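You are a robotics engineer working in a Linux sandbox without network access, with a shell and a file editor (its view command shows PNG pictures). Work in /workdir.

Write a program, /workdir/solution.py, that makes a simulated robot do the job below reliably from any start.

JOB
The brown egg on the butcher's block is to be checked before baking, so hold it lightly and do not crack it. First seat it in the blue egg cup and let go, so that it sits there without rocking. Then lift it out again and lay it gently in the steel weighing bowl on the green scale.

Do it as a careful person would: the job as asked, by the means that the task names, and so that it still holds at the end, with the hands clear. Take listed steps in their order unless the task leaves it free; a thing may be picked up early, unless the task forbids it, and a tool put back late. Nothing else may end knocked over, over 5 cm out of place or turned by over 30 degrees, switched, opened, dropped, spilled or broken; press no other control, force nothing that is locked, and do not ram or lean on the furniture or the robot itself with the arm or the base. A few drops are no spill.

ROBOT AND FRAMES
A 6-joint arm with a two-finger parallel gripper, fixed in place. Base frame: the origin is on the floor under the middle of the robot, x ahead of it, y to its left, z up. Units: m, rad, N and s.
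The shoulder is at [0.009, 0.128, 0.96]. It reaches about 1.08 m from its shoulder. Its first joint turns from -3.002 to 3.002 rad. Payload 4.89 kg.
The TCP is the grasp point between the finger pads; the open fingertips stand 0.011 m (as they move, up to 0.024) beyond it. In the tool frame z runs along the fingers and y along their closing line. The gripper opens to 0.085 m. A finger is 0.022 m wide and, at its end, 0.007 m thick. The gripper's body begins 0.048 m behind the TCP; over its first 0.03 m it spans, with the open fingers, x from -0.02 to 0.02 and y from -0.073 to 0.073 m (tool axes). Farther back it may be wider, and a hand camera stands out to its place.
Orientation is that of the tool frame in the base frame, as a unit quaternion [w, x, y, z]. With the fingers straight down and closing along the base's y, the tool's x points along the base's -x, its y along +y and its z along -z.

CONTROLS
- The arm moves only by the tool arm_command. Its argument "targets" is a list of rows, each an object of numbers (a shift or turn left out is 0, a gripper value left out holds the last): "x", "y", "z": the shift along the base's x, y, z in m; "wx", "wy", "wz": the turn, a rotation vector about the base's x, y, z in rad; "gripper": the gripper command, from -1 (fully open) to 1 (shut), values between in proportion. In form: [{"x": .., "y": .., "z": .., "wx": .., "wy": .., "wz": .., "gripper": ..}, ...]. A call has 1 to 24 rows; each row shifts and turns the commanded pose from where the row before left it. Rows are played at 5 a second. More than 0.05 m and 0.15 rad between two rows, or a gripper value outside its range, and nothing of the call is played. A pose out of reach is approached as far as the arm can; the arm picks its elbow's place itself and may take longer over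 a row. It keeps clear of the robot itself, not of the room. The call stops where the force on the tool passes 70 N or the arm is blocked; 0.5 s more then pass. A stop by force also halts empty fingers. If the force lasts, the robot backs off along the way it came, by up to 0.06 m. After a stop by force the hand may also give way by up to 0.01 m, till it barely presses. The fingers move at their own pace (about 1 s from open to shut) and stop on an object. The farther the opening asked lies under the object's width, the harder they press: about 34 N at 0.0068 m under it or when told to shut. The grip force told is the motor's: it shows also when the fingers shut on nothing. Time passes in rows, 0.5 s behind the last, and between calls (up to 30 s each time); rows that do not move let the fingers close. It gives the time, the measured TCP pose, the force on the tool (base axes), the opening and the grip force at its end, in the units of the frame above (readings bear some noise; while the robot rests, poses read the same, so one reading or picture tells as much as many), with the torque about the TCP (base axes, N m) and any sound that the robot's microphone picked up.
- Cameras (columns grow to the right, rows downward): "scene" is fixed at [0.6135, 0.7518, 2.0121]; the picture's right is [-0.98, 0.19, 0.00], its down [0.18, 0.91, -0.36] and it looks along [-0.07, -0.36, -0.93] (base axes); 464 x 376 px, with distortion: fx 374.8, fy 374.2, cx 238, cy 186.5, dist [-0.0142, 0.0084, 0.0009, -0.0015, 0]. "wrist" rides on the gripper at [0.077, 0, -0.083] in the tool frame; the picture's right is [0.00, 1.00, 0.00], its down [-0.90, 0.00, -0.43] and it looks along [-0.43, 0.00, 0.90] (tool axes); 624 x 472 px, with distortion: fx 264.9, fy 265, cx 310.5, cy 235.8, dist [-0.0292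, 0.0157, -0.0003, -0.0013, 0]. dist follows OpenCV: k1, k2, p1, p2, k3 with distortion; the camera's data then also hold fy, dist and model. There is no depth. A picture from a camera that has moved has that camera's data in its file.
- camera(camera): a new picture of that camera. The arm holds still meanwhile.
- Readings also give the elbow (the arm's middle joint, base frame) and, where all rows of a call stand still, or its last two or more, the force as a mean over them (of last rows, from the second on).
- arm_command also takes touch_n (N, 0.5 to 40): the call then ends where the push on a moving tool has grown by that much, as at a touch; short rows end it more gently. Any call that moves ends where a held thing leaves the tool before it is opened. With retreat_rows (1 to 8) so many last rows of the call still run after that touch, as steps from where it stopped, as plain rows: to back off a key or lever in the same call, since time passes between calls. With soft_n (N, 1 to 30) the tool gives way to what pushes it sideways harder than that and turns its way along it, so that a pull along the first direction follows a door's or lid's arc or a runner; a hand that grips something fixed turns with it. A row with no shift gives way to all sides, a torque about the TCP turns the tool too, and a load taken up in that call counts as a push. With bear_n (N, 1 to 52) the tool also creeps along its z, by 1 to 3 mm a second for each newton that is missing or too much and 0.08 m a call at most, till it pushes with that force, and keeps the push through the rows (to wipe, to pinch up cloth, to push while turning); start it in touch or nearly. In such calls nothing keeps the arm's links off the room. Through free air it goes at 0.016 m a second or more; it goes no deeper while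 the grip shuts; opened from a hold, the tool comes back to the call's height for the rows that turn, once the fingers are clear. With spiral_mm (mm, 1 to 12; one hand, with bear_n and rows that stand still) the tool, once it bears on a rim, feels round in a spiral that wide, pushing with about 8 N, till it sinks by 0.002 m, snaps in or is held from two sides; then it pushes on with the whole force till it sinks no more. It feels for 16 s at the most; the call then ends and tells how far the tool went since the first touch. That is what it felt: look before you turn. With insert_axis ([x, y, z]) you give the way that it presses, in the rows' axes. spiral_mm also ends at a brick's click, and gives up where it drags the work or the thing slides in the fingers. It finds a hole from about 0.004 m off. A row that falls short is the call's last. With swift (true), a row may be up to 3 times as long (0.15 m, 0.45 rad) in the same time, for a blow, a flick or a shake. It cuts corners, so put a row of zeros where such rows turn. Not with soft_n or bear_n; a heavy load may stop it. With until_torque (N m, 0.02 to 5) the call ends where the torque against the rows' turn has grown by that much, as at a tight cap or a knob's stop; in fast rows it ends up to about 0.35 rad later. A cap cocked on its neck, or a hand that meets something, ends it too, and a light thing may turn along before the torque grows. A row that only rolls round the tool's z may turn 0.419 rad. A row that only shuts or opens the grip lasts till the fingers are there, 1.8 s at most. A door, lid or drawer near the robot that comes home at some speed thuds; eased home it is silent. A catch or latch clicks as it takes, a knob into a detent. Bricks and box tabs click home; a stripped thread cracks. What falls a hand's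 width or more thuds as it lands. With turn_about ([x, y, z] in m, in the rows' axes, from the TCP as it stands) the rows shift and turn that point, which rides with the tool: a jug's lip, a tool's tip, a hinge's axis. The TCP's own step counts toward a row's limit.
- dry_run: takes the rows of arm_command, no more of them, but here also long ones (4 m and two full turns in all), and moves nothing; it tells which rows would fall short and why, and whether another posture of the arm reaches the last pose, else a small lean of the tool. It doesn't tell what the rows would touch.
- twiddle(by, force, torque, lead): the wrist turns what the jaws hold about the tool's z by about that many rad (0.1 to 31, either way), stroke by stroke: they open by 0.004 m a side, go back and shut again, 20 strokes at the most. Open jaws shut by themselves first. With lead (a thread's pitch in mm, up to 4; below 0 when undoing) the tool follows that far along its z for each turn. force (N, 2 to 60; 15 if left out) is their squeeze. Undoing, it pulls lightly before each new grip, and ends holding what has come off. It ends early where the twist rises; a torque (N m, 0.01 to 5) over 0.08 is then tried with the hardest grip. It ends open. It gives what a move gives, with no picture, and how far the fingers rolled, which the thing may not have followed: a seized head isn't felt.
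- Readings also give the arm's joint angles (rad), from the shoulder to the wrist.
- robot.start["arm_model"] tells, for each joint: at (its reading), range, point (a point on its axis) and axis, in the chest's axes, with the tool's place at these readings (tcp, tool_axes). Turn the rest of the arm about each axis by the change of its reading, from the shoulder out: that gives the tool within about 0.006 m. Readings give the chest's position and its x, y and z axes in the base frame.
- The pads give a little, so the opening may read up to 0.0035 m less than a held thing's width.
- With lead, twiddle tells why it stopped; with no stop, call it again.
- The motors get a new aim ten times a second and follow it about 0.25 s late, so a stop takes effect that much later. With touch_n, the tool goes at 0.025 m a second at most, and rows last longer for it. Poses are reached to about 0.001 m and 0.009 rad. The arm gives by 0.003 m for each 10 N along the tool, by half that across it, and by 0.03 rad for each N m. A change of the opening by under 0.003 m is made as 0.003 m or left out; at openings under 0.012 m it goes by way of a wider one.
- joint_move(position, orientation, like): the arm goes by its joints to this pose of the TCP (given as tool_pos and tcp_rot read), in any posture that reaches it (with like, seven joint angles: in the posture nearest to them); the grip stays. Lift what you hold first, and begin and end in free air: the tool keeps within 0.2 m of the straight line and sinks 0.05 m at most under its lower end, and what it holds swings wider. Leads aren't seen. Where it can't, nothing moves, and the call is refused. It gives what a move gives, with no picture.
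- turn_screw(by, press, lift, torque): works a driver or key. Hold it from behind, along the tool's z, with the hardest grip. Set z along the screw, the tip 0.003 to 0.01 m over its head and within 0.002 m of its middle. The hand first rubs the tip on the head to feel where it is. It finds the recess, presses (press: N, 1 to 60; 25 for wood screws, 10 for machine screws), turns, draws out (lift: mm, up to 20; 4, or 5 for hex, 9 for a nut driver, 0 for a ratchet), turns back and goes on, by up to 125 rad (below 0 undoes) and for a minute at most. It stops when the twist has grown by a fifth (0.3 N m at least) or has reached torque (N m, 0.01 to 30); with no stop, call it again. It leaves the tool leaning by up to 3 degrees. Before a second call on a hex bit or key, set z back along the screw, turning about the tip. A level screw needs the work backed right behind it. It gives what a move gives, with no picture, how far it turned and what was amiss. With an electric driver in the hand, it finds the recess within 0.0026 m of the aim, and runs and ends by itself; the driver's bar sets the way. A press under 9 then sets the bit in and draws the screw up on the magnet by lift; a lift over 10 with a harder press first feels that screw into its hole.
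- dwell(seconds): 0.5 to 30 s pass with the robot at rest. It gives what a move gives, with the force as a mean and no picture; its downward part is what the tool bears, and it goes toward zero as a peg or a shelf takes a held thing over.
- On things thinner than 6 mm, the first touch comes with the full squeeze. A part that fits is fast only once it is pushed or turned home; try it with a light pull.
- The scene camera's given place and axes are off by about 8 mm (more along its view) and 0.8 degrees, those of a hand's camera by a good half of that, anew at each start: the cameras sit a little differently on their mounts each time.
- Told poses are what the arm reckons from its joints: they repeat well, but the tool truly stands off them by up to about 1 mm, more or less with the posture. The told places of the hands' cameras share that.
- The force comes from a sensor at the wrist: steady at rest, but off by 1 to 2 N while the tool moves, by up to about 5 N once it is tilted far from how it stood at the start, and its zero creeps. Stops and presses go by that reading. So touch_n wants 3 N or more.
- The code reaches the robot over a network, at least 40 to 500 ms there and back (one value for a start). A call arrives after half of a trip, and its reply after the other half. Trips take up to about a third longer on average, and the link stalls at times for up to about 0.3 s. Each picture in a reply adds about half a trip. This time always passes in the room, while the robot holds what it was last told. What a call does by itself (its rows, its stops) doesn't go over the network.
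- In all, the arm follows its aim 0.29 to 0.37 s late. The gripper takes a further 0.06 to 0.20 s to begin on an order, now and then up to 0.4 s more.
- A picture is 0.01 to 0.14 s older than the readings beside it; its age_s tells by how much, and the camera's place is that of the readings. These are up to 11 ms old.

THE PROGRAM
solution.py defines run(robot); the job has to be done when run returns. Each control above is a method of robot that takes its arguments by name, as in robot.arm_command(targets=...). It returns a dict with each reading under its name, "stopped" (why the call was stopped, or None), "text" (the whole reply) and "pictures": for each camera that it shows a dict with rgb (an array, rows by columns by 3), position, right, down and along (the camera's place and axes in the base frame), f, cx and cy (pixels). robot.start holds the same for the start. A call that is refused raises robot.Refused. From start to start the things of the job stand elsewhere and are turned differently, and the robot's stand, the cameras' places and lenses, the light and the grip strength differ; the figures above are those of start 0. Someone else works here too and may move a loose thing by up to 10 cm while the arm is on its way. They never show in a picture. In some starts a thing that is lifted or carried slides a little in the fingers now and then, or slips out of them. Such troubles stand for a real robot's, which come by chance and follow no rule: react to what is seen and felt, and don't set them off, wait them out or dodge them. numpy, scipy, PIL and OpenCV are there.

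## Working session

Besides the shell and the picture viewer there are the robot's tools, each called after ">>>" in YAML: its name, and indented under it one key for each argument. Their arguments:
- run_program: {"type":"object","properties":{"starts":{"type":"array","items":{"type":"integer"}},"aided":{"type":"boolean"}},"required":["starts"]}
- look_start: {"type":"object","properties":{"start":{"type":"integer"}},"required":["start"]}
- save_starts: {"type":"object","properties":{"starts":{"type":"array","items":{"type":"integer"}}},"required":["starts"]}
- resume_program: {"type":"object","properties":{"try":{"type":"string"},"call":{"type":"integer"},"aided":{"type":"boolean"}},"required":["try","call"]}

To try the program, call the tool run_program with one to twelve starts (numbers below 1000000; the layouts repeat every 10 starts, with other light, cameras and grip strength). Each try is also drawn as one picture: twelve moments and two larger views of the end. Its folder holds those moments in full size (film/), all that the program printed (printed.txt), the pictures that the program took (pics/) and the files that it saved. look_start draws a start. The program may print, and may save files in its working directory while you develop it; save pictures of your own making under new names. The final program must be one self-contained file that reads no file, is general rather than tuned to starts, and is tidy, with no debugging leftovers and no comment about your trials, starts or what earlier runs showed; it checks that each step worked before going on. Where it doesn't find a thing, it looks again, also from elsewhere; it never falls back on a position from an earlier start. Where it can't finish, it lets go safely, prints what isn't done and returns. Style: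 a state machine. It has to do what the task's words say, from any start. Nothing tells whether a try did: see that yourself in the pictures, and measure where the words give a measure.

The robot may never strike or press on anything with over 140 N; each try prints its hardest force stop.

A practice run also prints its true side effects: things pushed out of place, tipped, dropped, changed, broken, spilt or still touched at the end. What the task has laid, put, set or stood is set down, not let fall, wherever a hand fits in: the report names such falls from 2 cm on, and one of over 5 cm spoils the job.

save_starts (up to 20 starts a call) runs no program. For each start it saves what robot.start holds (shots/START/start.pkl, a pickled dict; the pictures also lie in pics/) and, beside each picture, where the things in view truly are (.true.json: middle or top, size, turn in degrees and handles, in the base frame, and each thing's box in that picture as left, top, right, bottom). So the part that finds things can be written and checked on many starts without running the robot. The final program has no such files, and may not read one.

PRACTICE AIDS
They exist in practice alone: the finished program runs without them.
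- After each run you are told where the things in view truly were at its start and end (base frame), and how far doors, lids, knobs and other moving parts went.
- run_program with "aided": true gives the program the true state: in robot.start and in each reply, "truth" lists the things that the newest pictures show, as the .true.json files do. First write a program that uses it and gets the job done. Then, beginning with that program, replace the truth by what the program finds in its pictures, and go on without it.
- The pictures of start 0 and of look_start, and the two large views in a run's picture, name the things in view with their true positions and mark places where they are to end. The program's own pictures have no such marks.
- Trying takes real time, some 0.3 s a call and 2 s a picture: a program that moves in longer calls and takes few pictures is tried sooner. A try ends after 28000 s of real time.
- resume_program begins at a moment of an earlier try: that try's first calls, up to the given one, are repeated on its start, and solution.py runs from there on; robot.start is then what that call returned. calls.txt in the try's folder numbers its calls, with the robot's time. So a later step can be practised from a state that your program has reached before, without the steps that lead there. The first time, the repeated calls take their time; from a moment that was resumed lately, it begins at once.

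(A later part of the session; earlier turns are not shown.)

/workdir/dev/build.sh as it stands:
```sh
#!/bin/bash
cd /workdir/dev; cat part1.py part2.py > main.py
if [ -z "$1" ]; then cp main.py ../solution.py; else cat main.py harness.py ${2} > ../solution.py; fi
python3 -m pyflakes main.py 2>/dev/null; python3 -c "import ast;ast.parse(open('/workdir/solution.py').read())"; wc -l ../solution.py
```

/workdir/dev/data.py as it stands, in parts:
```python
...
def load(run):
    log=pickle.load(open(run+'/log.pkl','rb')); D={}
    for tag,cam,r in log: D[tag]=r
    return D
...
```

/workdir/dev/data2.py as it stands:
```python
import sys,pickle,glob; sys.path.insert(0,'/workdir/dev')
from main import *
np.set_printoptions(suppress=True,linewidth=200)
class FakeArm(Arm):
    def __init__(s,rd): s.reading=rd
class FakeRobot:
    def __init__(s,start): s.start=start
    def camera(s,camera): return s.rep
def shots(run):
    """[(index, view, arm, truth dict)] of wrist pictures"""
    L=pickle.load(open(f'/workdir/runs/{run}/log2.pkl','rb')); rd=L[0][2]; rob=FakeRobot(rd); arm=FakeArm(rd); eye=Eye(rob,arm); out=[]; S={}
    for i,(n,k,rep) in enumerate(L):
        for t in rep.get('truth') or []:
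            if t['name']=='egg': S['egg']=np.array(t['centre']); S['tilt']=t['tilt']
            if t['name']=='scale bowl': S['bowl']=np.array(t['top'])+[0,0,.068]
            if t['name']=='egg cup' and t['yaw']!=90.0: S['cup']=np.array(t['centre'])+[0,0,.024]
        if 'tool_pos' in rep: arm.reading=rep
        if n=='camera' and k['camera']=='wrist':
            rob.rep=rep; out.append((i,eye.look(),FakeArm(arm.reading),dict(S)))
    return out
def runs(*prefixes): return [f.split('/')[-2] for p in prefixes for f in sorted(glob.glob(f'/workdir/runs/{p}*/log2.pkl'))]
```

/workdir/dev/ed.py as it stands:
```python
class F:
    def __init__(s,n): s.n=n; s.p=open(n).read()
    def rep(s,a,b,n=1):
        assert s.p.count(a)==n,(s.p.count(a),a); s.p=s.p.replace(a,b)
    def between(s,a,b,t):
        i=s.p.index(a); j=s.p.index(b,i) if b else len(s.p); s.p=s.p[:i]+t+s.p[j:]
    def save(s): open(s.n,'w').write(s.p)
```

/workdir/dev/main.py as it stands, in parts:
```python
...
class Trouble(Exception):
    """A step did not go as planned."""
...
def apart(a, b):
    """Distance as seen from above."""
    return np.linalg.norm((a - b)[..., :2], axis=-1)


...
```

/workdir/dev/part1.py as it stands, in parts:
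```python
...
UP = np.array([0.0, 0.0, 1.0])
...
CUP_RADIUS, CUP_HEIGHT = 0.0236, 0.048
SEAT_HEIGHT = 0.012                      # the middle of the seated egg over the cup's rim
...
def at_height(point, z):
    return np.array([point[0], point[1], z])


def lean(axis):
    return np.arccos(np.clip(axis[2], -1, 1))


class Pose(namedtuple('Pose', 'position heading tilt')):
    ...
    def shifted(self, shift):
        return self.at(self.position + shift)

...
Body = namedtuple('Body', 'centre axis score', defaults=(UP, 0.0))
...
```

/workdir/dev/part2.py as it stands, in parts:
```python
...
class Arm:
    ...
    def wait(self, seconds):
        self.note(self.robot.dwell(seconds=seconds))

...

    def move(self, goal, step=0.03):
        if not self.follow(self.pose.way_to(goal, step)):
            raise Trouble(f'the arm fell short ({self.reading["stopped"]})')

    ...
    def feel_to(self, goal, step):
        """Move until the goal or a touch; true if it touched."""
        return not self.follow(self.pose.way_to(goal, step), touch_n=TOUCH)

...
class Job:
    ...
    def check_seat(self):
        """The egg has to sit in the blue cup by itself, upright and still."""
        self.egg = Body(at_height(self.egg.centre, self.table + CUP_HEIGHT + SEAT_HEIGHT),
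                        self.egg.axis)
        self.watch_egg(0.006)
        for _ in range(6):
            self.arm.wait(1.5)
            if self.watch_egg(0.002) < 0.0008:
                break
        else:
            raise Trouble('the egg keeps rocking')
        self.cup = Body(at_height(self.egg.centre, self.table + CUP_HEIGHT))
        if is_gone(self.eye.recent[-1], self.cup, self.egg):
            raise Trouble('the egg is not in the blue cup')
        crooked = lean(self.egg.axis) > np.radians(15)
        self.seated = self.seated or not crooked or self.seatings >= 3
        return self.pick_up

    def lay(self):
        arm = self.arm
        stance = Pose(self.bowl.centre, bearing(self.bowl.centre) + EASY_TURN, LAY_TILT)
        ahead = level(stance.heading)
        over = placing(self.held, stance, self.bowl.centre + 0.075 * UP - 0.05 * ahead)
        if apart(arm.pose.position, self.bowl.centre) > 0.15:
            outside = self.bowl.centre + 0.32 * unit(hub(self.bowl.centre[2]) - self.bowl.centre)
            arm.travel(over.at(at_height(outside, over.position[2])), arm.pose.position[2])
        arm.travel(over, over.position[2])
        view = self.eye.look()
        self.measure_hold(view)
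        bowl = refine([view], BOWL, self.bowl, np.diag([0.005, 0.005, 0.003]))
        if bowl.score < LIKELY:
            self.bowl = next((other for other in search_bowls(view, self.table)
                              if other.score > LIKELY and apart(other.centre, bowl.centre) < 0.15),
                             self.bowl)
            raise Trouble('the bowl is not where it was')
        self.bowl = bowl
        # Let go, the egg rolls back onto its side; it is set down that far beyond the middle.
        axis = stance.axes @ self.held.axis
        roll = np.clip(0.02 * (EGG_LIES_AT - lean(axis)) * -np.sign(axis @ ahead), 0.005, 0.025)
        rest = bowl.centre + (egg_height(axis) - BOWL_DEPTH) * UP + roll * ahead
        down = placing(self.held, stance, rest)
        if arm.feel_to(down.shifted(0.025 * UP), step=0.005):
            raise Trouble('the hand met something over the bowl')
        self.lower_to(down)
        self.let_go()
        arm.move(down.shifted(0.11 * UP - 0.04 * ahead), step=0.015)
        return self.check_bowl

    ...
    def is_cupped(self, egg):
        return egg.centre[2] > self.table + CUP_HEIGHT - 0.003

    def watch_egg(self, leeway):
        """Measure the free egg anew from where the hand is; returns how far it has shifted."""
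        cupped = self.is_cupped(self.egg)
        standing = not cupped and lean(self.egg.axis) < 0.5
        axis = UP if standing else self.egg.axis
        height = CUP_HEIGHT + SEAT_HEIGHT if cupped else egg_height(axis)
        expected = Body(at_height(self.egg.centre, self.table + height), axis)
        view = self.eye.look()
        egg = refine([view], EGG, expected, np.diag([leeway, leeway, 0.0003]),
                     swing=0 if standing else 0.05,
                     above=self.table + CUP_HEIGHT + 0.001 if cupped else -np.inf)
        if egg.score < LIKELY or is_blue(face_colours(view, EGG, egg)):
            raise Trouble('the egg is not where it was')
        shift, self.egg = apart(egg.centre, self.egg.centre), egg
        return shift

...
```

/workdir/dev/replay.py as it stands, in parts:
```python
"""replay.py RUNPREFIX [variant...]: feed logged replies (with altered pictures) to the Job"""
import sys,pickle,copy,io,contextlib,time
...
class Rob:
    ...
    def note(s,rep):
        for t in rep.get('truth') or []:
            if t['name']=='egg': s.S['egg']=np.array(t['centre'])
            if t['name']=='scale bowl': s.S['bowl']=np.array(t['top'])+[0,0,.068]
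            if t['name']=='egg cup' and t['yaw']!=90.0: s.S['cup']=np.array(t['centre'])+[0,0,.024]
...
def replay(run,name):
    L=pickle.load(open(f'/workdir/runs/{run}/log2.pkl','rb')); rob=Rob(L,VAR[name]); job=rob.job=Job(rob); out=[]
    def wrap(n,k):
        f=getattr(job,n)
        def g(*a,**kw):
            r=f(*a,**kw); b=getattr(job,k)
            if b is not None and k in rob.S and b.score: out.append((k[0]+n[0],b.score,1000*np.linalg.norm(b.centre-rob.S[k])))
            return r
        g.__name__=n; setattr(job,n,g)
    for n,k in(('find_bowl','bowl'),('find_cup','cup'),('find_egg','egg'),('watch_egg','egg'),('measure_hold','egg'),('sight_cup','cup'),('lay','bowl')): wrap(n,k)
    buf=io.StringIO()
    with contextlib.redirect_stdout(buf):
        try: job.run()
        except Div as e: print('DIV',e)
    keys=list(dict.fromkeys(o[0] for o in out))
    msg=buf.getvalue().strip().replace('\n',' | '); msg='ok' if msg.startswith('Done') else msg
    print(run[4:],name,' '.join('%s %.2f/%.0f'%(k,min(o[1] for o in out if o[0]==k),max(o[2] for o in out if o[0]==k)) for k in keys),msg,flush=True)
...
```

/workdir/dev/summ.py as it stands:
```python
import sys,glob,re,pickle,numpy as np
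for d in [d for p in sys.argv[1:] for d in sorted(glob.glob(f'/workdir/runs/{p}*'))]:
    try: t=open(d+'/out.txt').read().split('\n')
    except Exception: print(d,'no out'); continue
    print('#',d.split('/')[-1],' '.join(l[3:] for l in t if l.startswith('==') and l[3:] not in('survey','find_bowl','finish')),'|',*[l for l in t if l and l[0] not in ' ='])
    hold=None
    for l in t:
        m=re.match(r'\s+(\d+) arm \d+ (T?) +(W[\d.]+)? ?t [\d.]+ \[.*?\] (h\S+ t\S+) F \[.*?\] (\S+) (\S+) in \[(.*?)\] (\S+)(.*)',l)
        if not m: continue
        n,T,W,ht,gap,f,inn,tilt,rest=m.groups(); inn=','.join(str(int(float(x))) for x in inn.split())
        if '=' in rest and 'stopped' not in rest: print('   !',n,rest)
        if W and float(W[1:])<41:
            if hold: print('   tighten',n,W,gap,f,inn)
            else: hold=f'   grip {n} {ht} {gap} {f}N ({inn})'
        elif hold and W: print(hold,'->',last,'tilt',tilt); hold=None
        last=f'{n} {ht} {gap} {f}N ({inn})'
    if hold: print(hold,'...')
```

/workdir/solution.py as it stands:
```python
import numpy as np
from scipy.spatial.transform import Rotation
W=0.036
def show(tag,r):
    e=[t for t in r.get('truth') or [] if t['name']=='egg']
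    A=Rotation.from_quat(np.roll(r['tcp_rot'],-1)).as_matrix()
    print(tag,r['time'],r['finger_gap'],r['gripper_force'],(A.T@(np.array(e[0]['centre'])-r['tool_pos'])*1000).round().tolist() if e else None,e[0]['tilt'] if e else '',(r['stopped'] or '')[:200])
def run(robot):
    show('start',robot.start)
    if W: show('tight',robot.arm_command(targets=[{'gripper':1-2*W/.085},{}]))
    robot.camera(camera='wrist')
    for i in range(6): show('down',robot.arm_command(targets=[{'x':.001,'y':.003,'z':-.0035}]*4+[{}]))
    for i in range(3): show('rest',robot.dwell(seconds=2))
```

```bash
cd /workdir/dev; cp main.py ../solution.py; python3 - <<'EOF'
import pickle,glob,numpy as np
L=pickle.load(open('/workdir/runs/006_start27/log.pkl','rb'))
for e in L[-14:]:
    r=e[-1]
    if 'tool_pos' in r:
        t=[t for t in r.get('truth') or [] if t['name']=='egg']
        print(e[0],r['time'],r['tool_pos'],r['finger_gap'],r['gripper_force'],t[0]['centre'] if t else None,(r['stopped'] or '')[:90])
EOF
grep -l "held thi" ../runs/*/out.txt ../runs/*/printed.txt; python3 summ.py 011 012 014 019 | grep -E "grip" | python3 -c "
import sys,re,numpy as np
for l in sys.stdin:
    m=re.findall(r'\((-?\d+),(-?\d+),(-?\d+)\)',l); g=re.findall(r' (0\.0\d+) ',l)
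    if len(m)==2:
        a,b=np.array(m,int)
        if np.abs(a-b).max()>=3 or float(g[0])-float(g[1])>.0007: print(l.strip())
"
```

```text
../runs/007_start27/out.txt
../runs/012_start67/out.txt
../runs/014_start250007/out.txt
../runs/020_start335/printed.txt
grip 63 h42 t0 0.042 17.3N (-4,-1,12) -> 72 h71 t40 0.0412 15.7N (-3,0,14) tilt 112
grip 32 h39 t15 0.0413 19.1N (-6,1,13) -> 44 h25 t15 0.0406 17.5N (-6,1,14) tilt 1
grip 82 h25 t15 0.0406 18.1N (-6,0,13) -> 95 h70 t40 0.0403 18.0N (-4,0,18) tilt 24
grip 31 h39 t15 0.0425 18.3N (-5,0,13) -> 44 h40 t15 0.0416 19.1N (-5,0,14) tilt 6
grip 63 h40 t0 0.0416 18.5N (-2,0,11) -> 73 h73 t40 0.0411 17.8N (-8,0,10) tilt 43
grip 71 h26 t15 0.0415 17.3N (0,0,14) -> 83 h70 t40 0.0403 21.6N (1,-1,15) tilt 36
grip 64 h40 t0 0.0418 19.2N (-1,0,11) -> 73 h73 t40 0.041 18.5N (-3,0,11) tilt 43
grip 62 h27 t20 0.0418 16.6N (-2,0,14) -> 74 h70 t40 0.0397 14.8N (-2,1,22) tilt 19
grip 31 h39 t-15 0.0416 17.2N (2,0,13) -> 49 h165 t-15 0.0406 17.3N (4,0,13) tilt 6
grip 70 h25 t15 0.0419 18.2N (-1,0,14) -> 82 h70 t40 0.0406 16.1N (0,-1,15) tilt 114
```

```bash
cd /workdir/dev; grep -B6 -A2 "held thi" ../runs/007_start27/out.txt | cut -c1-220; echo; grep -B5 -A4 "held thi" ../runs/012_start67/out.txt | cut -c1-200; echo; grep -B5 -A3 "held thi" ../runs/014_start250007/out.txt | cut -c1-200; python3 - <<'EOF'
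import pickle
L=pickle.load(open('/workdir/runs/014_start250007/log2.pkl','rb'))
for n,k,r in L:
    if 'held thi' in str(r.get('stopped')): print(r['stopped'])
EOF
```

```text
s 73.2 [0.857, 0.1874, 1.0783] tilt -35 0.0427 16.6 [ 3.  0. 15.] 1 [0.475, 0.665, 1.14] [0.9, -3.2, -1.6] 
s 74.8 [0.7909, 0.1726, 1.1139] tilt -35 0.042 14.4 [ 2.  1. 16.] 2 [0.475, 0.665, 1.14] [1.1, -2.1, -0.5] 
s 77.1 [0.7216, 0.1563, 1.1501] tilt -35 0.0413 15.4 [ 3.  1. 18.] 2 [0.475, 0.665, 1.14] [1.3, -2.9, -1.1] 
s 78.6 [0.7212, 0.1556, 1.1657] tilt -26 0.0413 15.2 [ 4.  1. 18.] 10 [0.475, 0.665, 1.14] [0.3, -2.9, -1.5] 
s 80.1 [0.7219, 0.1562, 1.182] tilt -17 0.0413 15.7 [ 3.  1. 18.] 19 [0.475, 0.665, 1.14] [0.8, -1.3, -1.4] 
s 82.1 [0.7212, 0.1562, 1.1961] tilt -9 0.0409 26.9 [ 4.  0. 19.] 28 [0.475, 0.665, 1.14] [-0.3, -1.6, -0.7] 
s 83.7 [0.7217, 0.1569, 1.2127] tilt 1 0.0458 0.6 [  459. -4223. 61211.] 37 [0.475, 0.665, 1.14] [0.2, -0.4, 0.8] stopped in row 4: the held thing left the tool; the commande
s 85.1 [0.7224, 0.1562, 1.228] tilt 10 0.0409 0.0 [-10379.  -4271.  60339.] 37 [0.475, 0.665, 1.14] [0.6, -0.8, -0.1] 
s 86.6 [0.7218, 0.1561, 1.2432] tilt 18 0.0409 0.1 [-20677.  -4512.  57625.] 37 [0.475, 0.665, 1.14] [1.5, -1.3, 1.0] 

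 > watch_egg table 0.9204 egg[[2.2 1.6 1.3] sc0.84 lean2] cup[[0.8 2.1 0.4] sc0.00 lean0]  held [-3.9 -0.5 12.7] true egg [0.93  0.205 0.979] 1
   57 arm 2   t 105.2 [0.9326, 0.2067, 0.9969] h26 t15 F [0.1, -0.4, -0.2] 0.0624 0.0 in [-8.  0. 16.] 1 
   58 arm 2   t 106.5 [0.9326, 0.2066, 0.9968] h26 t15 F [0.1, -0.3, 0.0] 0.0624 0.0 in [-8.  0. 16.] 1 
   59 arm 2  W45.0 t 108.1 [0.9326, 0.2066, 0.9969] h25 t15 F [0.2, -0.3, 0.2] 0.0451 0.0 in [-8.  0. 16.] 1 
   60 arm 13 T  t 111.6 [0.9323, 0.2064, 0.9928] h26 t15 F [-1.2, 0.2, 4.2] 0.0442 10.5 in [-6. -2. 12.] 4 stopped in row 13: the force on the tool changed by as much  stopped in row 13=the force on t
   61 arm 2   t 112.3 [0.9321, 0.2063, 0.9911] h26 t15 F [-0.1, -0.6, 0.0] 0.0474 0.1 in [-6.  0. 11.] 3 stopped in row 2: the held thing left the tool; the commande stopped in row 2=the held thing le
 > pick_up table 0.9204 egg[[2.2 1.6 1.3] sc0.84 lean2] cup[[1.8 2.1 0.4] sc0.00 lean0]  held [-3.9 -0.5 12.7] true egg [0.93  0.205 0.979] 3
pick_up: the arm fell short (stopped in row 2: the held thing left the tool; the commanded pose is now the measured one)
== recover
   62 arm 2  W62.0 t 113.8 [0.9321, 0.2063, 0.9912] h26 t15 F [-0.1, -0.9, -0.3] 0.0624 0.1 in [-6.  0. 11.] 3 
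   63 arm 5   t 115.7 [0.932, 0.2066, 1.0347] h26 t15 F [-0.1, -0.2, -0.2] 0.0624 0.1 in [-17.   1.  53.] 3 
 > recover table 0.9204 egg[[2.2 1.6 1.3] sc0.84 lean2] cup[[1.8 1.1 0.4] sc0.00 lean0]  held [-3.9 -0.5 12.7] true egg [0.93  0.205 0.979] 3

 > watch_egg table 0.9182 egg[[-0.  -0.1 -0.8] sc0.79 lean5] cup[[-1.7 -0.7 -1.8] sc0.00 lean0]  held [ 2.2 -0.9 12.9] true egg [0.932 0.205 0.979] 5
   66 arm 2   t 114.8 [0.9297, 0.2032, 0.9948] h25 t15 F [-0.9, -0.6, 0.3] 0.0623 0.0 in [-1. -1. 16.] 5 
   67 arm 2   t 116.0 [0.9294, 0.2048, 0.9948] h25 t15 F [-0.9, -0.8, -0.1] 0.0623 0.1 in [-2.  1. 16.] 5 
   68 arm 2  W45.0 t 117.5 [0.9295, 0.2046, 0.9949] h25 t15 F [-0.9, -0.5, 0.4] 0.0456 0.0 in [-2.  1. 16.] 5 
   69 arm 13 T  t 120.5 [0.9291, 0.2035, 0.9894] h26 t15 F [-0.1, 0.2, 0.3] 0.0465 17.4 in [ 0. -0. 11.] 6 stopped in row 13: the force on the tool changed by as much 
   70 arm 2   t 121.5 [0.9291, 0.2036, 0.9906] h26 t15 F [-0.7, -0.6, -0.4] 0.0539 1.1 in [-1. -0. 12.] 6 stopped in row 2: the held thing left the tool; the commande
   71 arm 3  W39.0 t 123.2 [0.9288, 0.2037, 0.9923] h26 t15 F [-0.7, -0.2, 3.8] 0.0415 17.3 in [-0.  0. 14.] 6 
   72 arm 5   t 125.0 [0.9289, 0.2036, 1.0353] h26 t15 F [-0.5, -0.6, -0.7] 0.0415 17.4 in [ 0.  0. 13.] 6 
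 > pick_up table 0.9182 egg[[ -0.   -0.1 -44.8] sc0.79 lean5] cup[[-1.7 -0.7 -1.8] sc0.00 lean0]  held [-0.4  0.3 14.5] true egg [0.932 0.205 1.023] 6
stopped in row 2: the held thing left the tool; the commanded pose is now the measured one
```

```bash
cd /workdir/dev; cat > /tmp/e4.py <<'EOF'
import sys; sys.path.insert(0,'/workdir/dev')
from ed import F
f=F('part2.py')
f.rep("    def move(self, goal, step=0.03):","    def move(self, goal, step=0.04):")
f.rep("""        self.egg = Body(at_height(self.egg.centre, self.table + CUP_HEIGHT + SEAT_HEIGHT),
                        self.egg.axis)
        self.watch_egg(0.006)
        for _ in range(6):
            self.arm.wait(1.5)
""","""        axis = self.egg.axis
        self.egg = Body(at_height(self.egg.centre, self.table + CUP_HEIGHT + SEAT_HEIGHT), axis)
        self.watch_egg(0.006)
        for _ in range(6):
            self.arm.wait(1.5)
            self.egg = Body(self.egg.centre, axis)
""")
f.rep("-np.sign(axis @ ahead), 0.005, 0.025)","-np.sign(axis @ ahead), 0.005, 0.019)")
f.rep("""        if arm.feel_to(down.shifted(0.025 * UP), step=0.005):
""","""        arm.move(down.shifted(0.045 * UP), step=0.02)
        if arm.feel_to(down.shifted(0.02 * UP), step=0.005):
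""")
f.rep("swing=0 if standing else 0.05,","swing=0 if standing else 0.035,")
f.save()
f=F('replay.py')
f.rep("""    keys=list(""","""    if getattr(job,'leans',None): print('   lean',job.leans,end=' ')
    keys=list(""")
f.rep("""    buf=io.StringIO()""","""    w=job.watch_egg; job.leans=[]
    def ww(l):
        r=w(l)
        if job.is_cupped(job.egg): job.leans.append('%.0f/%d:%.1f'%(np.degrees(lean(job.egg.axis)),rob.S['tilt'],1000*r))
        return r
    job.watch_egg=ww
    buf=io.StringIO()""")
f.rep("s.S['egg']=np.array(t['centre'])","s.S['egg']=np.array(t['centre']); s.S['tilt']=t['tilt']")
f.save()
EOF
python3 /tmp/e4.py; ./build.sh h; export OMP_NUM_THREADS=1 OPENBLAS_NUM_THREADS=1; python3 replay.py 014 none > /tmp/r1.txt 2>&1 & python3 replay.py 019 none > /tmp/r2.txt 2>&1; wait; cat /tmp/r1.txt /tmp/r2.txt | sed "s/'//g; s/ none.* bl / /" | cut -c1-200
```

```text
1170 ../solution.py
   lean [1/5:0.9, 1/5:0.0, 4/5:0.4, 6/5:0.5] start1200 0.72/1 ok
   lean [3/5:0.6, 3/5:0.1, 3/5:1.7, 4/5:0.7] start250007 0.68/2 ok
   lean [1/2:0.9, 1/2:0.1, 1/2:0.0, 1/2:0.5] start31411 0.71/2 ok
   lean [2/2:0.3, 2/2:0.0, 2/2:0.1, 3/2:0.5] start4416 0.66/1 ok
   lean [2/6:0.1, 2/6:0.0, 3/6:0.0, 5/6:0.3] start5502 0.69/1 ok
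   lean [2/2:0.4, 2/2:0.1, 2/2:0.4, 2/2:0.3] start618 0.72/1 ok
   lean [2/2:0.8, 2/2:0.0, 3/2:0.1, 4/2:0.4] start77003 0.70/2 ok
   lean [2/3:2.1, 3/3:0.1, 3/3:0.1, 4/3:0.6] start804 0.72/1 ok
   lean [1/2:0.6, 1/2:0.1, 1/2:0.0, 1/2:0.3] start90015 0.68/2 ok
   lean [1/2:1.3, 1/2:0.0, 2/2:0.1, 0/2:0.1] start999999 0.68/1 ok
   lean [4/5:1.0, 4/5:0.1, 4/5:0.1, 4/5:0.4] start308 0.74/1 ok
   lean [2/4:0.7, 3/4:0.1, 3/4:0.0, 4/4:0.2] start314 0.69/2 ok
   lean [3/3:0.6, 3/3:0.1, 4/3:0.1, 4/3:0.5] start323 0.73/2 ok
   lean [1/1:1.4, 0/1:0.1, 1/1:0.3, 1/1:0.8] start329 0.72/1 ok
   lean [2/1:0.5, 1/1:0.0, 3/1:0.4, 3/1:0.3] start335 0.69/1 ok
   lean [4/6:0.7, 4/6:0.0, 6/6:1.6, 6/6:0.3] start347 0.76/1 ok
   lean [4/5:0.9, 4/5:0.1, 5/5:0.1, 6/5:0.4] start364 0.67/1 ok
   lean [3/4:0.5, 3/4:0.0, 5/4:0.5, 6/4:0.1] start366 0.68/1 ok
   lean [1/1:0.7, 1/1:0.9, 1/1:0.9, 1/1:0.9, 1/1:0.9, 2/1:0.3] start370 none bf 0.78/1 cf 0.93/2 ef 0.79/0 ew 0.83/1 em 0.87/1 cs 0.94/2 DIV other pose at 64: 0.049 0.46
   lean [1/0:0.3, 0/0:0.0, 0/0:0.0, 0/0:0.2] start372 0.75/1 ok
```

```bash
cd /workdir/dev; cat > /tmp/e5.py <<'EOF'
import sys; sys.path.insert(0,'/workdir/dev')
from ed import F
f=F('part2.py')
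f.between("        axis = self.egg.axis\n        self.egg = Body(at_height(self.egg.centre, self.table + CUP_HEIGHT + SEAT_HEIGHT), axis)","        else:\n            raise Trouble('the egg keeps rocking')","""        expected, before = self.egg, None
        for _ in range(7):
            self.egg = expected
            self.watch_egg(0.005)
            if before and apart(self.egg.centre, before.centre) < 0.0008:
                break
            before = self.egg
            self.arm.wait(1.5)
""")
f.save()
EOF
python3 /tmp/e5.py; ./build.sh h; sed -n '/def check_seat/,/def lay/p;/def is_cupped/,/def measure_hold/p' main.py;  export OMP_NUM_THREADS=1 OPENBLAS_NUM_THREADS=1; python3 replay.py 014 none > /tmp/r1.txt 2>&1 & python3 replay.py 019 none > /tmp/r2.txt 2>&1; wait; cat /tmp/r1.txt /tmp/r2.txt | sed "s/'//g; s/ none.* bl / /" | cut -c1-130
```

```text
1170 ../solution.py
    def check_seat(self):
        """The egg has to sit in the blue cup by itself, upright and still."""
        expected, before = self.egg, None
        for _ in range(7):
            self.egg = expected
            self.watch_egg(0.005)
            if before and apart(self.egg.centre, before.centre) < 0.0008:
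                break
            before = self.egg
            self.arm.wait(1.5)
        else:
            raise Trouble('the egg keeps rocking')
        self.cup = Body(at_height(self.egg.centre, self.table + CUP_HEIGHT))
        if is_gone(self.eye.recent[-1], self.cup, self.egg):
            raise Trouble('the egg is not in the blue cup')
        crooked = lean(self.egg.axis) > np.radians(15)
        self.seated = self.seated or not crooked or self.seatings >= 3
        return self.pick_up

    def lay(self):
    def is_cupped(self, egg):
        return egg.centre[2] > self.table + CUP_HEIGHT - 0.003

    def watch_egg(self, leeway):
        """Measure the free egg anew from where the hand is; returns how far it has shifted."""
        cupped = self.is_cupped(self.egg)
        standing = not cupped and lean(self.egg.axis) < 0.5
        axis = UP if standing else self.egg.axis
        height = CUP_HEIGHT + SEAT_HEIGHT if cupped else egg_height(axis)
        expected = Body(at_height(self.egg.centre, self.table + height), axis)
        view = self.eye.look()
        egg = refine([view], EGG, expected, np.diag([leeway, leeway, 0.0003]),
                     swing=0 if standing else 0.035,
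                     above=self.table + CUP_HEIGHT + 0.001 if cupped else -np.inf)
        if egg.score < LIKELY or is_blue(face_colours(view, EGG, egg)):
            raise Trouble('the egg is not where it was')
        shift, self.egg = apart(egg.centre, self.egg.centre), egg
        return shift

    def measure_hold(self, view, least=0.0):
   lean [1/5:0.9, 1/5:0.9, 4/5:0.4, 6/5:0.6] start1200 0.72/1 ok
   lean [3/5:0.7, 3/5:0.5, 3/5:1.7, 4/5:0.7] start250007 0.68/2 ok
   lean [1/2:0.9, 1/2:0.9, 1/2:0.0, 1/2:0.5] start31411 0.71/2 ok
   lean [2/2:0.3, 2/2:0.3, 2/2:0.1, 3/2:0.5] start4416 0.66/1 ok
   lean [2/6:0.1, 2/6:0.1, 3/6:0.0, 5/6:0.3] start5502 0.69/1 ok
   lean [2/2:0.4, 2/2:0.4, 2/2:0.4, 2/2:0.3] start618 0.72/1 ok
   lean [2/2:0.8, 2/2:0.8, 3/2:0.1, 4/2:0.5] start77003 0.70/2 ok
   lean [2/3:2.1, 3/3:2.2, 3/3:0.1, 4/3:0.6] start804 0.72/1 ok
   lean [1/2:0.6, 1/2:0.6, 1/2:0.0, 1/2:0.3] start90015 0.68/2 ok
   lean [1/2:1.3, 1/2:1.3, 2/2:0.1, 0/2:0.1] start999999 0.68/1 ok
   lean [4/5:1.0, 4/5:0.9, 4/5:0.1, 4/5:0.4] start308 0.74/1 ok
   lean [2/4:0.7, 3/4:0.7, 3/4:0.0, 4/4:0.2] start314 0.69/2 ok
   lean [3/3:0.6, 3/3:0.6, 4/3:0.1, 4/3:0.5] start323 0.73/2 ok
   lean [1/1:1.4, 0/1:1.4, 1/1:0.3, 1/1:0.8] start329 0.72/1 ok
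   lean [2/1:0.5, 1/1:0.5, 3/1:0.4, 3/1:0.3] start335 0.69/1 ok
   lean [4/6:0.7, 4/6:0.7, 6/6:1.6, 6/6:0.3] start347 0.76/1 ok
   lean [4/5:0.9, 4/5:0.9, 5/5:0.1, 6/5:0.4] start364 0.67/1 ok
   lean [3/4:0.4, 3/4:0.5, 5/4:0.5, 6/4:0.1] start366 0.68/1 ok
   lean [1/1:0.7, 1/1:0.7, 1/1:0.1] start370 none bf 0.78/1 cf 0.93/2 ef 0.79/0 ew 0.84/1 em 0.87/1 cs 0.94/2 DIV other pose at 55
   lean [1/0:0.3, 0/0:0.3, 1/0:0.0, 0/0:0.2] start372 0.75/1 ok
```

>>> run_program:
  starts: [405,407,415,417,425,427,435,437,445,447,455,457]
  aided: true

```text
start 405: the program ran to its end; ended at 150 s after 82 calls; force stops 0; side effects: none; picture: runs/022_start405/film.png
truly, at the start (base frame, m): egg middle [0.88, 0.326, 0.948], turned 124.0 degrees; egg cup middle [0.971, 0.086, 0.944], turned 76.0 degrees; scale bowl top [0.475, 0.665, 1.14], turned 98.0 degrees
truly, at the end (base frame, m): egg middle [0.481, 0.642, 1.159], turned 148.0 degrees; egg cup middle [0.971, 0.087, 0.944], turned 76.0 degrees; scale bowl top [0.475, 0.665, 1.14], turned 98.0 degrees; dark green cloth middle [0.47, 0.389, 0.961], its own corners [[0.533, 0.272, 0.923], [0.576, 0.484, 0.975], [0.428, 0.514, 0.943], [0.37, 0.304, 0.926]], 84% lying open; clear food box lid middle [0.5, 0.435, 0.968], turned 78.0 degrees
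truly, parts that move: group lock lever turns from 0 (shut) to 80 (open) degrees: 0.3 at the start, 0.3 to 0.3 on the way, 0.3 at the end; espresso mode dial turns from 0 (shut) to 120 (open) degrees: 0 at the start, 0 to 0 on the way, 0 at the end; processor whisk turns from 0 (shut) to 360 (open) degrees: 0 at the start, 0 to 0 on the way, 0 at the end; food processor dial turns from 0 (shut) to 120 (open) degrees: 0 at the start, 0 to 0 on the way, 0 at the end

start 407: the program ran to its end; ended at 186 s after 89 calls; force stops 0; side effects: none; picture: runs/022_start407/film.png
truly, at the start (base frame, m): egg middle [0.646, 0.295, 0.948], turned 112.0 degrees; egg cup middle [0.931, 0.205, 0.944], turned -125.0 degrees; scale bowl top [0.475, 0.665, 1.14], turned 98.0 degrees
truly, at the end (base frame, m): egg middle [0.451, 0.648, 1.159], turned 1.0 degrees; egg cup middle [0.931, 0.205, 0.944], turned -125.0 degrees; scale bowl top [0.475, 0.665, 1.14], turned 98.0 degrees; dark green cloth middle [0.47, 0.389, 0.961], its own corners [[0.533, 0.272, 0.923], [0.576, 0.484, 0.975], [0.428, 0.514, 0.943], [0.37, 0.304, 0.926]], 84% lying open; clear food box lid middle [0.5, 0.435, 0.968], turned 78.0 degrees
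truly, parts that move: group lock lever turns from 0 (shut) to 80 (open) degrees: 0.3 at the start, 0.3 to 0.3 on the way, 0.3 at the end; espresso mode dial turns from 0 (shut) to 120 (open) degrees: 0 at the start, 0 to 0 on the way, 0 at the end; processor whisk turns from 0 (shut) to 360 (open) degrees: 0 at the start, 0 to 0 on the way, 0 at the end; food processor dial turns from 0 (shut) to 120 (open) degrees: 0 at the start, 0 to 0 on the way, 0 at the end

start 415: the program ran to its end; ended at 140 s after 82 calls; force stops 0; side effects: none; picture: runs/022_start415/film.png
truly, at the start (base frame, m): egg middle [0.88, 0.326, 0.948], turned 124.0 degrees; egg cup middle [0.971, 0.086, 0.944], turned 76.0 degrees; scale bowl top [0.475, 0.665, 1.14], turned 98.0 degrees
truly, at the end (base frame, m): egg middle [0.476, 0.648, 1.16], turned 130.0 degrees; egg cup middle [0.97, 0.086, 0.944], turned 76.0 degrees; scale bowl top [0.475, 0.665, 1.14], turned 98.0 degrees; dark green cloth middle [0.47, 0.389, 0.961], its own corners [[0.533, 0.272, 0.923], [0.576, 0.484, 0.975], [0.428, 0.514, 0.943], [0.37, 0.304, 0.926]], 84% lying open; clear food box lid middle [0.5, 0.435, 0.968], turned 78.0 degrees
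truly, parts that move: scale cradle slides from -3 (shut) to 18 (open) mm: 0 at the start, 0 to 0 on the way, 0 at the end; group lock lever turns from 0 (shut) to 80 (open) degrees: 0.3 at the start, 0.3 to 0.3 on the way, 0.3 at the end; espresso mode dial turns from 0 (shut) to 120 (open) degrees: 0 at the start, 0 to 0 on the way, 0 at the end; processor whisk turns from 0 (shut) to 360 (open) degrees: 0 at the start, 0 to 0 on the way, 0 at the end

start 417: the program ran to its end; ended at 154 s after 92 calls; force stops 0; side effects: none; picture: runs/022_start417/film.png
truly, at the start (base frame, m): egg middle [0.646, 0.295, 0.948], turned 112.0 degrees; egg cup middle [0.931, 0.205, 0.944], turned -125.0 degrees; scale bowl top [0.475, 0.665, 1.14], turned 98.0 degrees
truly, at the end (base frame, m): egg middle [0.483, 0.65, 1.16], turned 150.0 degrees; egg cup middle [0.931, 0.205, 0.944], turned -125.0 degrees; scale bowl top [0.475, 0.665, 1.14], turned 98.0 degrees; dark green cloth middle [0.47, 0.389, 0.961], its own corners [[0.533, 0.272, 0.923], [0.576, 0.484, 0.975], [0.428, 0.514, 0.943], [0.37, 0.304, 0.926]], 84% lying open; clear food box lid middle [0.5, 0.435, 0.968], turned 78.0 degrees
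truly, parts that move: scale cradle slides from -3 (shut) to 18 (open) mm: 0 at the start, 0 to 0 on the way, 0 at the end; group lock lever turns from 0 (shut) to 80 (open) degrees: 0.3 at the start, 0.3 to 0.3 on the way, 0.3 at the end; espresso mode dial turns from 0 (shut) to 120 (open) degrees: 0 at the start, 0 to 0 on the way, 0 at the end; processor whisk turns from 0 (shut) to 360 (open) degrees: 0 at the start, 0 to 0 on the way, 0 at the end

start 425: the program ran to its end; ended at 167 s after 82 calls; force stops 0; side effects: none; picture: runs/022_start425/film.png
truly, at the start (base frame, m): egg middle [0.88, 0.326, 0.948], turned 124.0 degrees; egg cup middle [0.971, 0.086, 0.944], turned 76.0 degrees; scale bowl top [0.475, 0.665, 1.14], turned 98.0 degrees
truly, at the end (base frame, m): egg middle [0.471, 0.649, 1.16], turned 142.0 degrees; egg cup middle [0.971, 0.086, 0.944], turned 76.0 degrees; scale bowl top [0.475, 0.665, 1.14], turned 98.0 degrees; dark green cloth middle [0.47, 0.389, 0.961], its own corners [[0.533, 0.272, 0.923], [0.576, 0.484, 0.975], [0.428, 0.514, 0.943], [0.37, 0.304, 0.926]], 84% lying open; clear food box lid middle [0.5, 0.435, 0.968], turned 78.0 degrees
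truly, parts that move: group lock lever turns from 0 (shut) to 80 (open) degrees: 0.3 at the start, 0.3 to 0.3 on the way, 0.3 at the end; espresso mode dial turns from 0 (shut) to 120 (open) degrees: 0 at the start, 0 to 0 on the way, 0 at the end; processor whisk turns from 0 (shut) to 360 (open) degrees: 0 at the start, 0 to 0 on the way, 0 at the end; food processor dial turns from 0 (shut) to 120 (open) degrees: 0 at the start, 0 to 0 on the way, 0 at the end

start 427: the program ran to its end; ended at 155 s after 92 calls; force stops 0; side effects: none; picture: runs/022_start427/film.png
truly, at the start (base frame, m): egg middle [0.646, 0.295, 0.948], turned 112.0 degrees; egg cup middle [0.931, 0.205, 0.944], turned -126.0 degrees; scale bowl top [0.475, 0.665, 1.14], turned 98.0 degrees; dark green cloth middle [0.47, 0.388, 0.961], its own corners [[0.533, 0.272, 0.923], [0.577, 0.484, 0.975], [0.428, 0.513, 0.943], [0.37, 0.304, 0.926]], 84% lying open
truly, at the end (base frame, m): egg middle [0.46, 0.658, 1.16], turned -7.0 degrees; egg cup middle [0.931, 0.205, 0.944], turned -125.0 degrees; scale bowl top [0.475, 0.665, 1.14], turned 98.0 degrees; dark green cloth middle [0.47, 0.388, 0.961], its own corners [[0.533, 0.272, 0.923], [0.577, 0.484, 0.975], [0.428, 0.513, 0.943], [0.37, 0.304, 0.926]], 84% lying open; clear food box lid middle [0.5, 0.435, 0.968], turned 78.0 degrees
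truly, parts that move: scale cradle slides from -3 (shut) to 18 (open) mm: 0 at the start, 0 to 0 on the way, 0 at the end; group lock lever turns from 0 (shut) to 80 (open) degrees: 0.3 at the start, 0.3 to 0.3 on the way, 0.3 at the end; espresso mode dial turns from 0 (shut) to 120 (open) degrees: 0 at the start, 0 to 0 on the way, 0 at the end; processor whisk turns from 0 (shut) to 360 (open) degrees: 0 at the start, 0 to 0 on the way, 0 at the end; food processor dial turns from 0 (shut) to 120 (open) degrees: 0 at the start, 0 to 0 on the way, 0 at the end

start 435: the program ran to its end; ended at 156 s after 82 calls; force stops 0; side effects: none; picture: runs/022_start435/film.png
truly, at the start (base frame, m): egg middle [0.88, 0.326, 0.948], turned 124.0 degrees; egg cup middle [0.971, 0.086, 0.944], turned 76.0 degrees; scale bowl top [0.475, 0.665, 1.14], turned 98.0 degrees
truly, at the end (base frame, m): egg middle [0.465, 0.659, 1.16], turned 160.0 degrees; egg cup middle [0.97, 0.086, 0.944], turned 76.0 degrees; scale bowl top [0.475, 0.665, 1.14], turned 98.0 degrees; dark green cloth middle [0.47, 0.389, 0.961], its own corners [[0.533, 0.272, 0.923], [0.576, 0.484, 0.975], [0.428, 0.514, 0.943], [0.37, 0.304, 0.926]], 84% lying open; clear food box lid middle [0.5, 0.435, 0.968], turned 78.0 degrees
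truly, parts that move: scale cradle slides from -3 (shut) to 18 (open) mm: 0 at the start, 0 to 0 on the way, 0 at the end; group lock lever turns from 0 (shut) to 80 (open) degrees: 0.3 at the start, 0.3 to 0.3 on the way, 0.3 at the end; processor whisk turns from 0 (shut) to 360 (open) degrees: 0 at the start, 0 to 0 on the way, 0 at the end; espresso mode dial turns from 0 (shut) to 120 (open) degrees: 0 at the start, 0 to 0 on the way, 0 at the end

start 437: the program ran to its end; ended at 168 s after 90 calls; force stops 0; side effects: none; picture: runs/022_start437/film.png
truly, at the start (base frame, m): egg middle [0.646, 0.295, 0.948], turned 112.0 degrees; egg cup middle [0.931, 0.205, 0.944], turned -125.0 degrees; scale bowl top [0.475, 0.665, 1.14], turned 98.0 degrees
truly, at the end (base frame, m): egg middle [0.45, 0.652, 1.159], turned 21.0 degrees; egg cup middle [0.931, 0.205, 0.944], turned -125.0 degrees; scale bowl top [0.475, 0.665, 1.14], turned 98.0 degrees; dark green cloth middle [0.47, 0.389, 0.961], its own corners [[0.533, 0.272, 0.923], [0.576, 0.484, 0.975], [0.428, 0.514, 0.943], [0.37, 0.304, 0.926]], 84% lying open; clear food box lid middle [0.5, 0.435, 0.968], turned 78.0 degrees
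truly, parts that move: scale cradle slides from -3 (shut) to 18 (open) mm: 0 at the start, 0 to 0 on the way, 0 at the end; group lock lever turns from 0 (shut) to 80 (open) degrees: 0.3 at the start, 0.3 to 0.3 on the way, 0.3 at the end; espresso mode dial turns from 0 (shut) to 120 (open) degrees: 0 at the start, 0 to 0 on the way, 0 at the end; processor whisk turns from 0 (shut) to 360 (open) degrees: 0 at the start, 0 to 0 on the way, 0 at the end

start 445: the program ran to its end; ended at 135 s after 81 calls; force stops 0; side effects: none; picture: runs/022_start445/film.png
truly, at the start (base frame, m): egg middle [0.88, 0.326, 0.948], turned 124.0 degrees; egg cup middle [0.971, 0.086, 0.944], turned 76.0 degrees; scale bowl top [0.475, 0.665, 1.14], turned 98.0 degrees
truly, at the end (base frame, m): egg middle [0.484, 0.639, 1.159], turned 148.0 degrees; egg cup middle [0.971, 0.088, 0.944], turned 75.0 degrees; scale bowl top [0.475, 0.665, 1.14], turned 98.0 degrees; dark green cloth middle [0.47, 0.389, 0.961], its own corners [[0.533, 0.272, 0.923], [0.576, 0.484, 0.975], [0.428, 0.514, 0.943], [0.37, 0.304, 0.926]], 84% lying open; clear food box lid middle [0.5, 0.435, 0.968], turned 78.0 degrees
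truly, parts that move: scale cradle slides from -3 (shut) to 18 (open) mm: 0 at the start, 0 to 0 on the way, 0 at the end; group lock lever turns from 0 (shut) to 80 (open) degrees: 0.3 at the start, 0.3 to 0.3 on the way, 0.3 at the end; espresso mode dial turns from 0 (shut) to 120 (open) degrees: 0 at the start, 0 to 0 on the way, 0 at the end; processor whisk turns from 0 (shut) to 360 (open) degrees: 0 at the start, 0 to 0 on the way, 0 at the end

start 447: the program ran to its end; ended at 191 s after 90 calls; force stops 0; side effects: none; picture: runs/022_start447/film.png
truly, at the start (base frame, m): egg middle [0.646, 0.295, 0.948], turned 112.0 degrees; egg cup middle [0.931, 0.205, 0.944], turned -125.0 degrees; scale bowl top [0.475, 0.665, 1.14], turned 98.0 degrees
truly, at the end (base frame, m): egg middle [0.449, 0.651, 1.159], turned 10.0 degrees; egg cup middle [0.931, 0.205, 0.944], turned -125.0 degrees; scale bowl top [0.475, 0.665, 1.14], turned 98.0 degrees; dark green cloth middle [0.47, 0.389, 0.961], its own corners [[0.533, 0.272, 0.923], [0.576, 0.484, 0.975], [0.428, 0.514, 0.943], [0.37, 0.304, 0.926]], 84% lying open; clear food box lid middle [0.5, 0.435, 0.968], turned 78.0 degrees
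truly, parts that move: group lock lever turns from 0 (shut) to 80 (open) degrees: 0.3 at the start, 0.3 to 0.3 on the way, 0.3 at the end; processor whisk turns from 0 (shut) to 360 (open) degrees: 0 at the start, 0 to 0 on the way, 0 at the end; espresso mode dial turns from 0 (shut) to 120 (open) degrees: 0 at the start, 0 to 0 on the way, 0 at the end

start 455: the program ran to its end; ended at 183 s after 83 calls; force stops 0; side effects: none; picture: runs/022_start455/film.png
truly, at the start (base frame, m): egg middle [0.88, 0.326, 0.948], turned 124.0 degrees; egg cup middle [0.971, 0.086, 0.944], turned 76.0 degrees; scale bowl top [0.475, 0.665, 1.14], turned 98.0 degrees
truly, at the end (base frame, m): egg middle [0.466, 0.659, 1.16], turned 148.0 degrees; egg cup middle [0.97, 0.086, 0.944], turned 76.0 degrees; scale bowl top [0.475, 0.665, 1.14], turned 98.0 degrees; dark green cloth middle [0.47, 0.389, 0.961], its own corners [[0.533, 0.272, 0.923], [0.576, 0.484, 0.975], [0.428, 0.514, 0.943], [0.37, 0.304, 0.926]], 84% lying open; clear food box lid middle [0.5, 0.435, 0.968], turned 78.0 degrees
truly, parts that move: group lock lever turns from 0 (shut) to 80 (open) degrees: 0.3 at the start, 0.3 to 0.3 on the way, 0.3 at the end; espresso mode dial turns from 0 (shut) to 120 (open) degrees: 0 at the start, 0 to 0 on the way, 0 at the end; processor whisk turns from 0 (shut) to 360 (open) degrees: 0 at the start, 0 to 0 on the way, 0 at the end

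start 457: the program ran to its end; ended at 176 s after 90 calls; force stops 0; side effects: none; picture: runs/022_start457/film.png
truly, at the start (base frame, m): egg middle [0.646, 0.295, 0.948], turned 112.0 degrees; egg cup middle [0.931, 0.205, 0.944], turned -125.0 degrees; scale bowl top [0.475, 0.665, 1.14], turned 98.0 degrees; dark green cloth middle [0.47, 0.389, 0.961], its own corners [[0.533, 0.272, 0.923], [0.576, 0.484, 0.975], [0.428, 0.514, 0.943], [0.37, 0.304, 0.926]], 84% lying open; clear food box lid middle [0.5, 0.435, 0.968], turned 78.0 degrees; clear food box middle [0.5, 0.435, 0.944], turned 78.0 degrees
truly, at the end (base frame, m): egg middle [0.45, 0.646, 1.159], turned 12.0 degrees; egg cup middle [0.931, 0.205, 0.944], turned -125.0 degrees; scale bowl top [0.475, 0.665, 1.14], turned 98.0 degrees; dark green cloth middle [0.47, 0.389, 0.961], its own corners [[0.533, 0.272, 0.923], [0.576, 0.484, 0.975], [0.428, 0.514, 0.943], [0.37, 0.304, 0.926]], 84% lying open; clear food box lid middle [0.5, 0.435, 0.968], turned 78.0 degrees
truly, parts that move: scale cradle slides from -3 (shut) to 18 (open) mm: 0 at the start, 0 to 0 on the way, 0 at the end; group lock lever turns from 0 (shut) to 80 (open) degrees: 0.3 at the start, 0.3 to 0.3 on the way, 0.3 at the end; espresso mode dial turns from 0 (shut) to 120 (open) degrees: 0 at the start, 0 to 0 on the way, 0 at the end; food processor dial turns from 0 (shut) to 120 (open) degrees: 0 at the start, 0 to 0 on the way, 0 at the end; processor whisk turns from 0 (shut) to 360 (open) degrees: 0 at the start, 0 to 0 on the way, 0 at the end
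```

```bash
cd /workdir/dev; python3 summ.py 022 | sed 's/find_cup find_egg pick_up sight_cup seat check_seat pick_up lay check_bowl | Done: the egg sat still in the blue cup and now lies in the weighing bowl./ok/' | cut -c1-200
```

```text
# 022_start405 ok OFFSET [  6. -23. -49.]
   grip 31 h34 t20 0.0429 19.0N (-2,1,14) -> 43 h17 t20 0.0429 19.3N (-3,1,13) tilt 1
   grip 61 h17 t20 0.0429 18.3N (-2,1,13) -> 72 h70 t40 0.0429 18.8N (-2,0,13) tilt 98
# 022_start407 ok OFFSET [-24. -17. -49.]
   grip 31 h39 t-15 0.0416 4.2N (2,1,12) -> 48 h165 t-15 0.0413 3.6N (1,-1,12) tilt 3
   grip 69 h25 t15 0.0416 5.1N (-1,0,13) -> 80 h70 t40 0.0413 3.8N (-2,0,15) tilt 110
# 022_start415 ok OFFSET [  1. -17. -48.]
   grip 31 h33 t20 0.0428 20.8N (-1,-2,14) -> 43 h17 t20 0.0428 21.2N (-1,-3,14) tilt 2
   grip 61 h17 t20 0.0428 21.1N (-1,-3,14) -> 73 h70 t40 0.0425 19.6N (-1,-3,12) tilt 87
# 022_start417 ok OFFSET [  8. -15. -48.]
   tighten 44 W36.0 0.0403 24.7 2,0,11
   grip 31 h39 t-15 0.0413 20.2N (0,0,12) -> 49 h165 t-15 0.0403 24.4N (2,0,11) tilt 2
   tighten 75 W36.0 0.0403 24.7 -2,-1,13
   grip 70 h25 t15 0.0413 20.4N (-2,0,13) -> 82 h70 t40 0.0403 24.5N (-2,0,13) tilt 115
# 022_start425 ok OFFSET [ -4. -16. -48.]
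   grip 31 h34 t20 0.0428 17.8N (-2,1,13) -> 43 h17 t20 0.0428 17.3N (-1,1,13) tilt 3
   grip 61 h17 t20 0.0428 16.7N (-2,0,13) -> 72 h70 t40 0.0428 17.3N (-2,1,12) tilt 101
# 022_start427 ok OFFSET [-15.  -7. -48.]
   grip 32 h39 t-15 0.041 17.6N (1,0,12) -> 49 h165 t-15 0.041 17.5N (0,0,11) tilt 3
   tighten 77 W36.0 0.0399 16.0 1,-1,18
   grip 70 h25 t15 0.0414 18.1N (-1,1,12) -> 82 h71 t40 0.0399 16.9N (0,0,18) tilt 32
# 022_start435 ok OFFSET [-10.  -6. -48.]
   grip 31 h34 t20 0.0429 17.8N (-1,0,13) -> 43 h18 t20 0.0429 17.2N (-3,0,12) tilt 2
   grip 61 h18 t20 0.0429 18.5N (-1,0,14) -> 72 h70 t40 0.0429 17.9N (-1,0,14) tilt 90
# 022_start437 ok OFFSET [-25. -13. -49.]
   grip 31 h39 t-15 0.0413 17.8N (1,1,11) -> 48 h166 t-15 0.0406 16.1N (1,-1,11) tilt 9
   grip 69 h25 t15 0.0422 17.3N (-2,1,13) -> 80 h70 t40 0.0416 15.9N (-2,1,13) tilt 114
# 022_start445 ok OFFSET [  9. -26. -49.]
   grip 31 h33 t20 0.0429 17.2N (-2,-2,14) -> 43 h17 t20 0.0429 17.0N (-2,-1,13) tilt 2
   grip 61 h18 t20 0.0429 17.0N (-2,-2,13) -> 72 h70 t40 0.0429 16.8N (-3,-1,13) tilt 100
# 022_start447 ok OFFSET [-26. -14. -49.]
   grip 31 h39 t-15 0.0412 17.2N (2,0,12) -> 48 h165 t-15 0.0412 18.2N (1,1,12) tilt 0
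   grip 69 h25 t15 0.0416 17.8N (0,0,11) -> 80 h70 t40 0.0416 18.3N (0,0,12) tilt 103
# 022_start455 ok OFFSET [ -9.  -6. -48.]
   grip 31 h33 t20 0.0428 18.8N (-1,0,14) -> 43 h28 t20 0.0428 17.9N (-1,-1,13) tilt 1
   grip 62 h17 t20 0.0418 18.3N (-1,0,14) -> 73 h70 t40 0.0418 18.7N (-2,-1,13) tilt 110
# 022_start457 ok OFFSET [-25. -19. -49.]
   grip 32 h39 t-15 0.0411 4.1N (1,1,12) -> 49 h165 t-15 0.0411 3.5N (0,0,12) tilt 6
   grip 70 h25 t15 0.0411 4.7N (-2,0,13) -> 81 h70 t40 0.0408 4.2N (-1,0,15) tilt 95
```

```bash
cd /workdir/dev; sed -i 's/0.005, 0.019)/0.005, 0.022)/' part2.py; ./build.sh; awk 'length>100{print FILENAME": "FNR}' main.py; python3 - <<'EOF'
import pickle,numpy as np
C=[];P=[];T=[]
for s in range(300,380):
    r=pickle.load(open(f'/workdir/shots/{s}/start.pkl','rb'))
    C.append(r['chest position']); T.append(r['tool_pos'])
    if s==300: print(str(r['arm_model'])[:500])
print(np.ptp(C,axis=0),np.min(T,0),np.max(T,0))
EOF
timeout 520 python3 mock.py 10 2>&1 | tail -9
```

```text
1120 ../solution.py
{'at': [-0.04276, -0.16546, 0.0, 1.35822, 1.19311, 1.57115, -0.04311], 'range': [[-2.96706, 2.96706], [-1.65806, 1.95477], [0.0, 0.0], [0.03491, 2.86234], [-1.15192, 4.76475], [-2.96706, 2.96706], [-3.05433, 3.05433]], 'point': [[0.06, 0.0, 0.0], [0.0659, 0.1379, 0.0], [0.0659, 0.1379, 0.0], [-0.0097, 0.01, 0.4192], [0.3543, -0.0056, 0.5639], [0.3597, 0.1213, 0.5639], [0.4597, 0.117, 0.464]], 'axis': [[0.0, 0.0, 1.0], [0.0427, 0.9991, 0.0], [0.0, 0.0, 0.0], [0.0427, 0.9991, 0.0], [-0.0427, -0.99
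[0.0004 0.0005 0.0004] [ 0.0827 -0.1167  1.2809] [0.4856 0.4262 1.3733]
none bad 0 [] calls 62 69 {}
egg moved bad 0 [] calls 66 75 {'pick_up: the egg is not where it was': (5, 0)}
cup moved bad 0 [] calls 66 77 {'seat: the cup is no longer under the egg': (3, 0), 'seat: nothing bore the egg': (2, 2)}
both moved bad 0 [] calls 67 73 {'check_seat: the egg is not where it was': (10, 0)}
lying bad 0 [] calls 86 125 {'turn_egg': (6, 0), 'crooked': (1, 9)}
slip1 bad 0 [] calls 93 110 {'pick_up: the egg is not between the fingers': (10, 0), 'turn_egg': (4, 0)}
slip2 bad 0 [] calls 82 87 {'pick_up: the egg is not between the fingers': (10, 0)}
```

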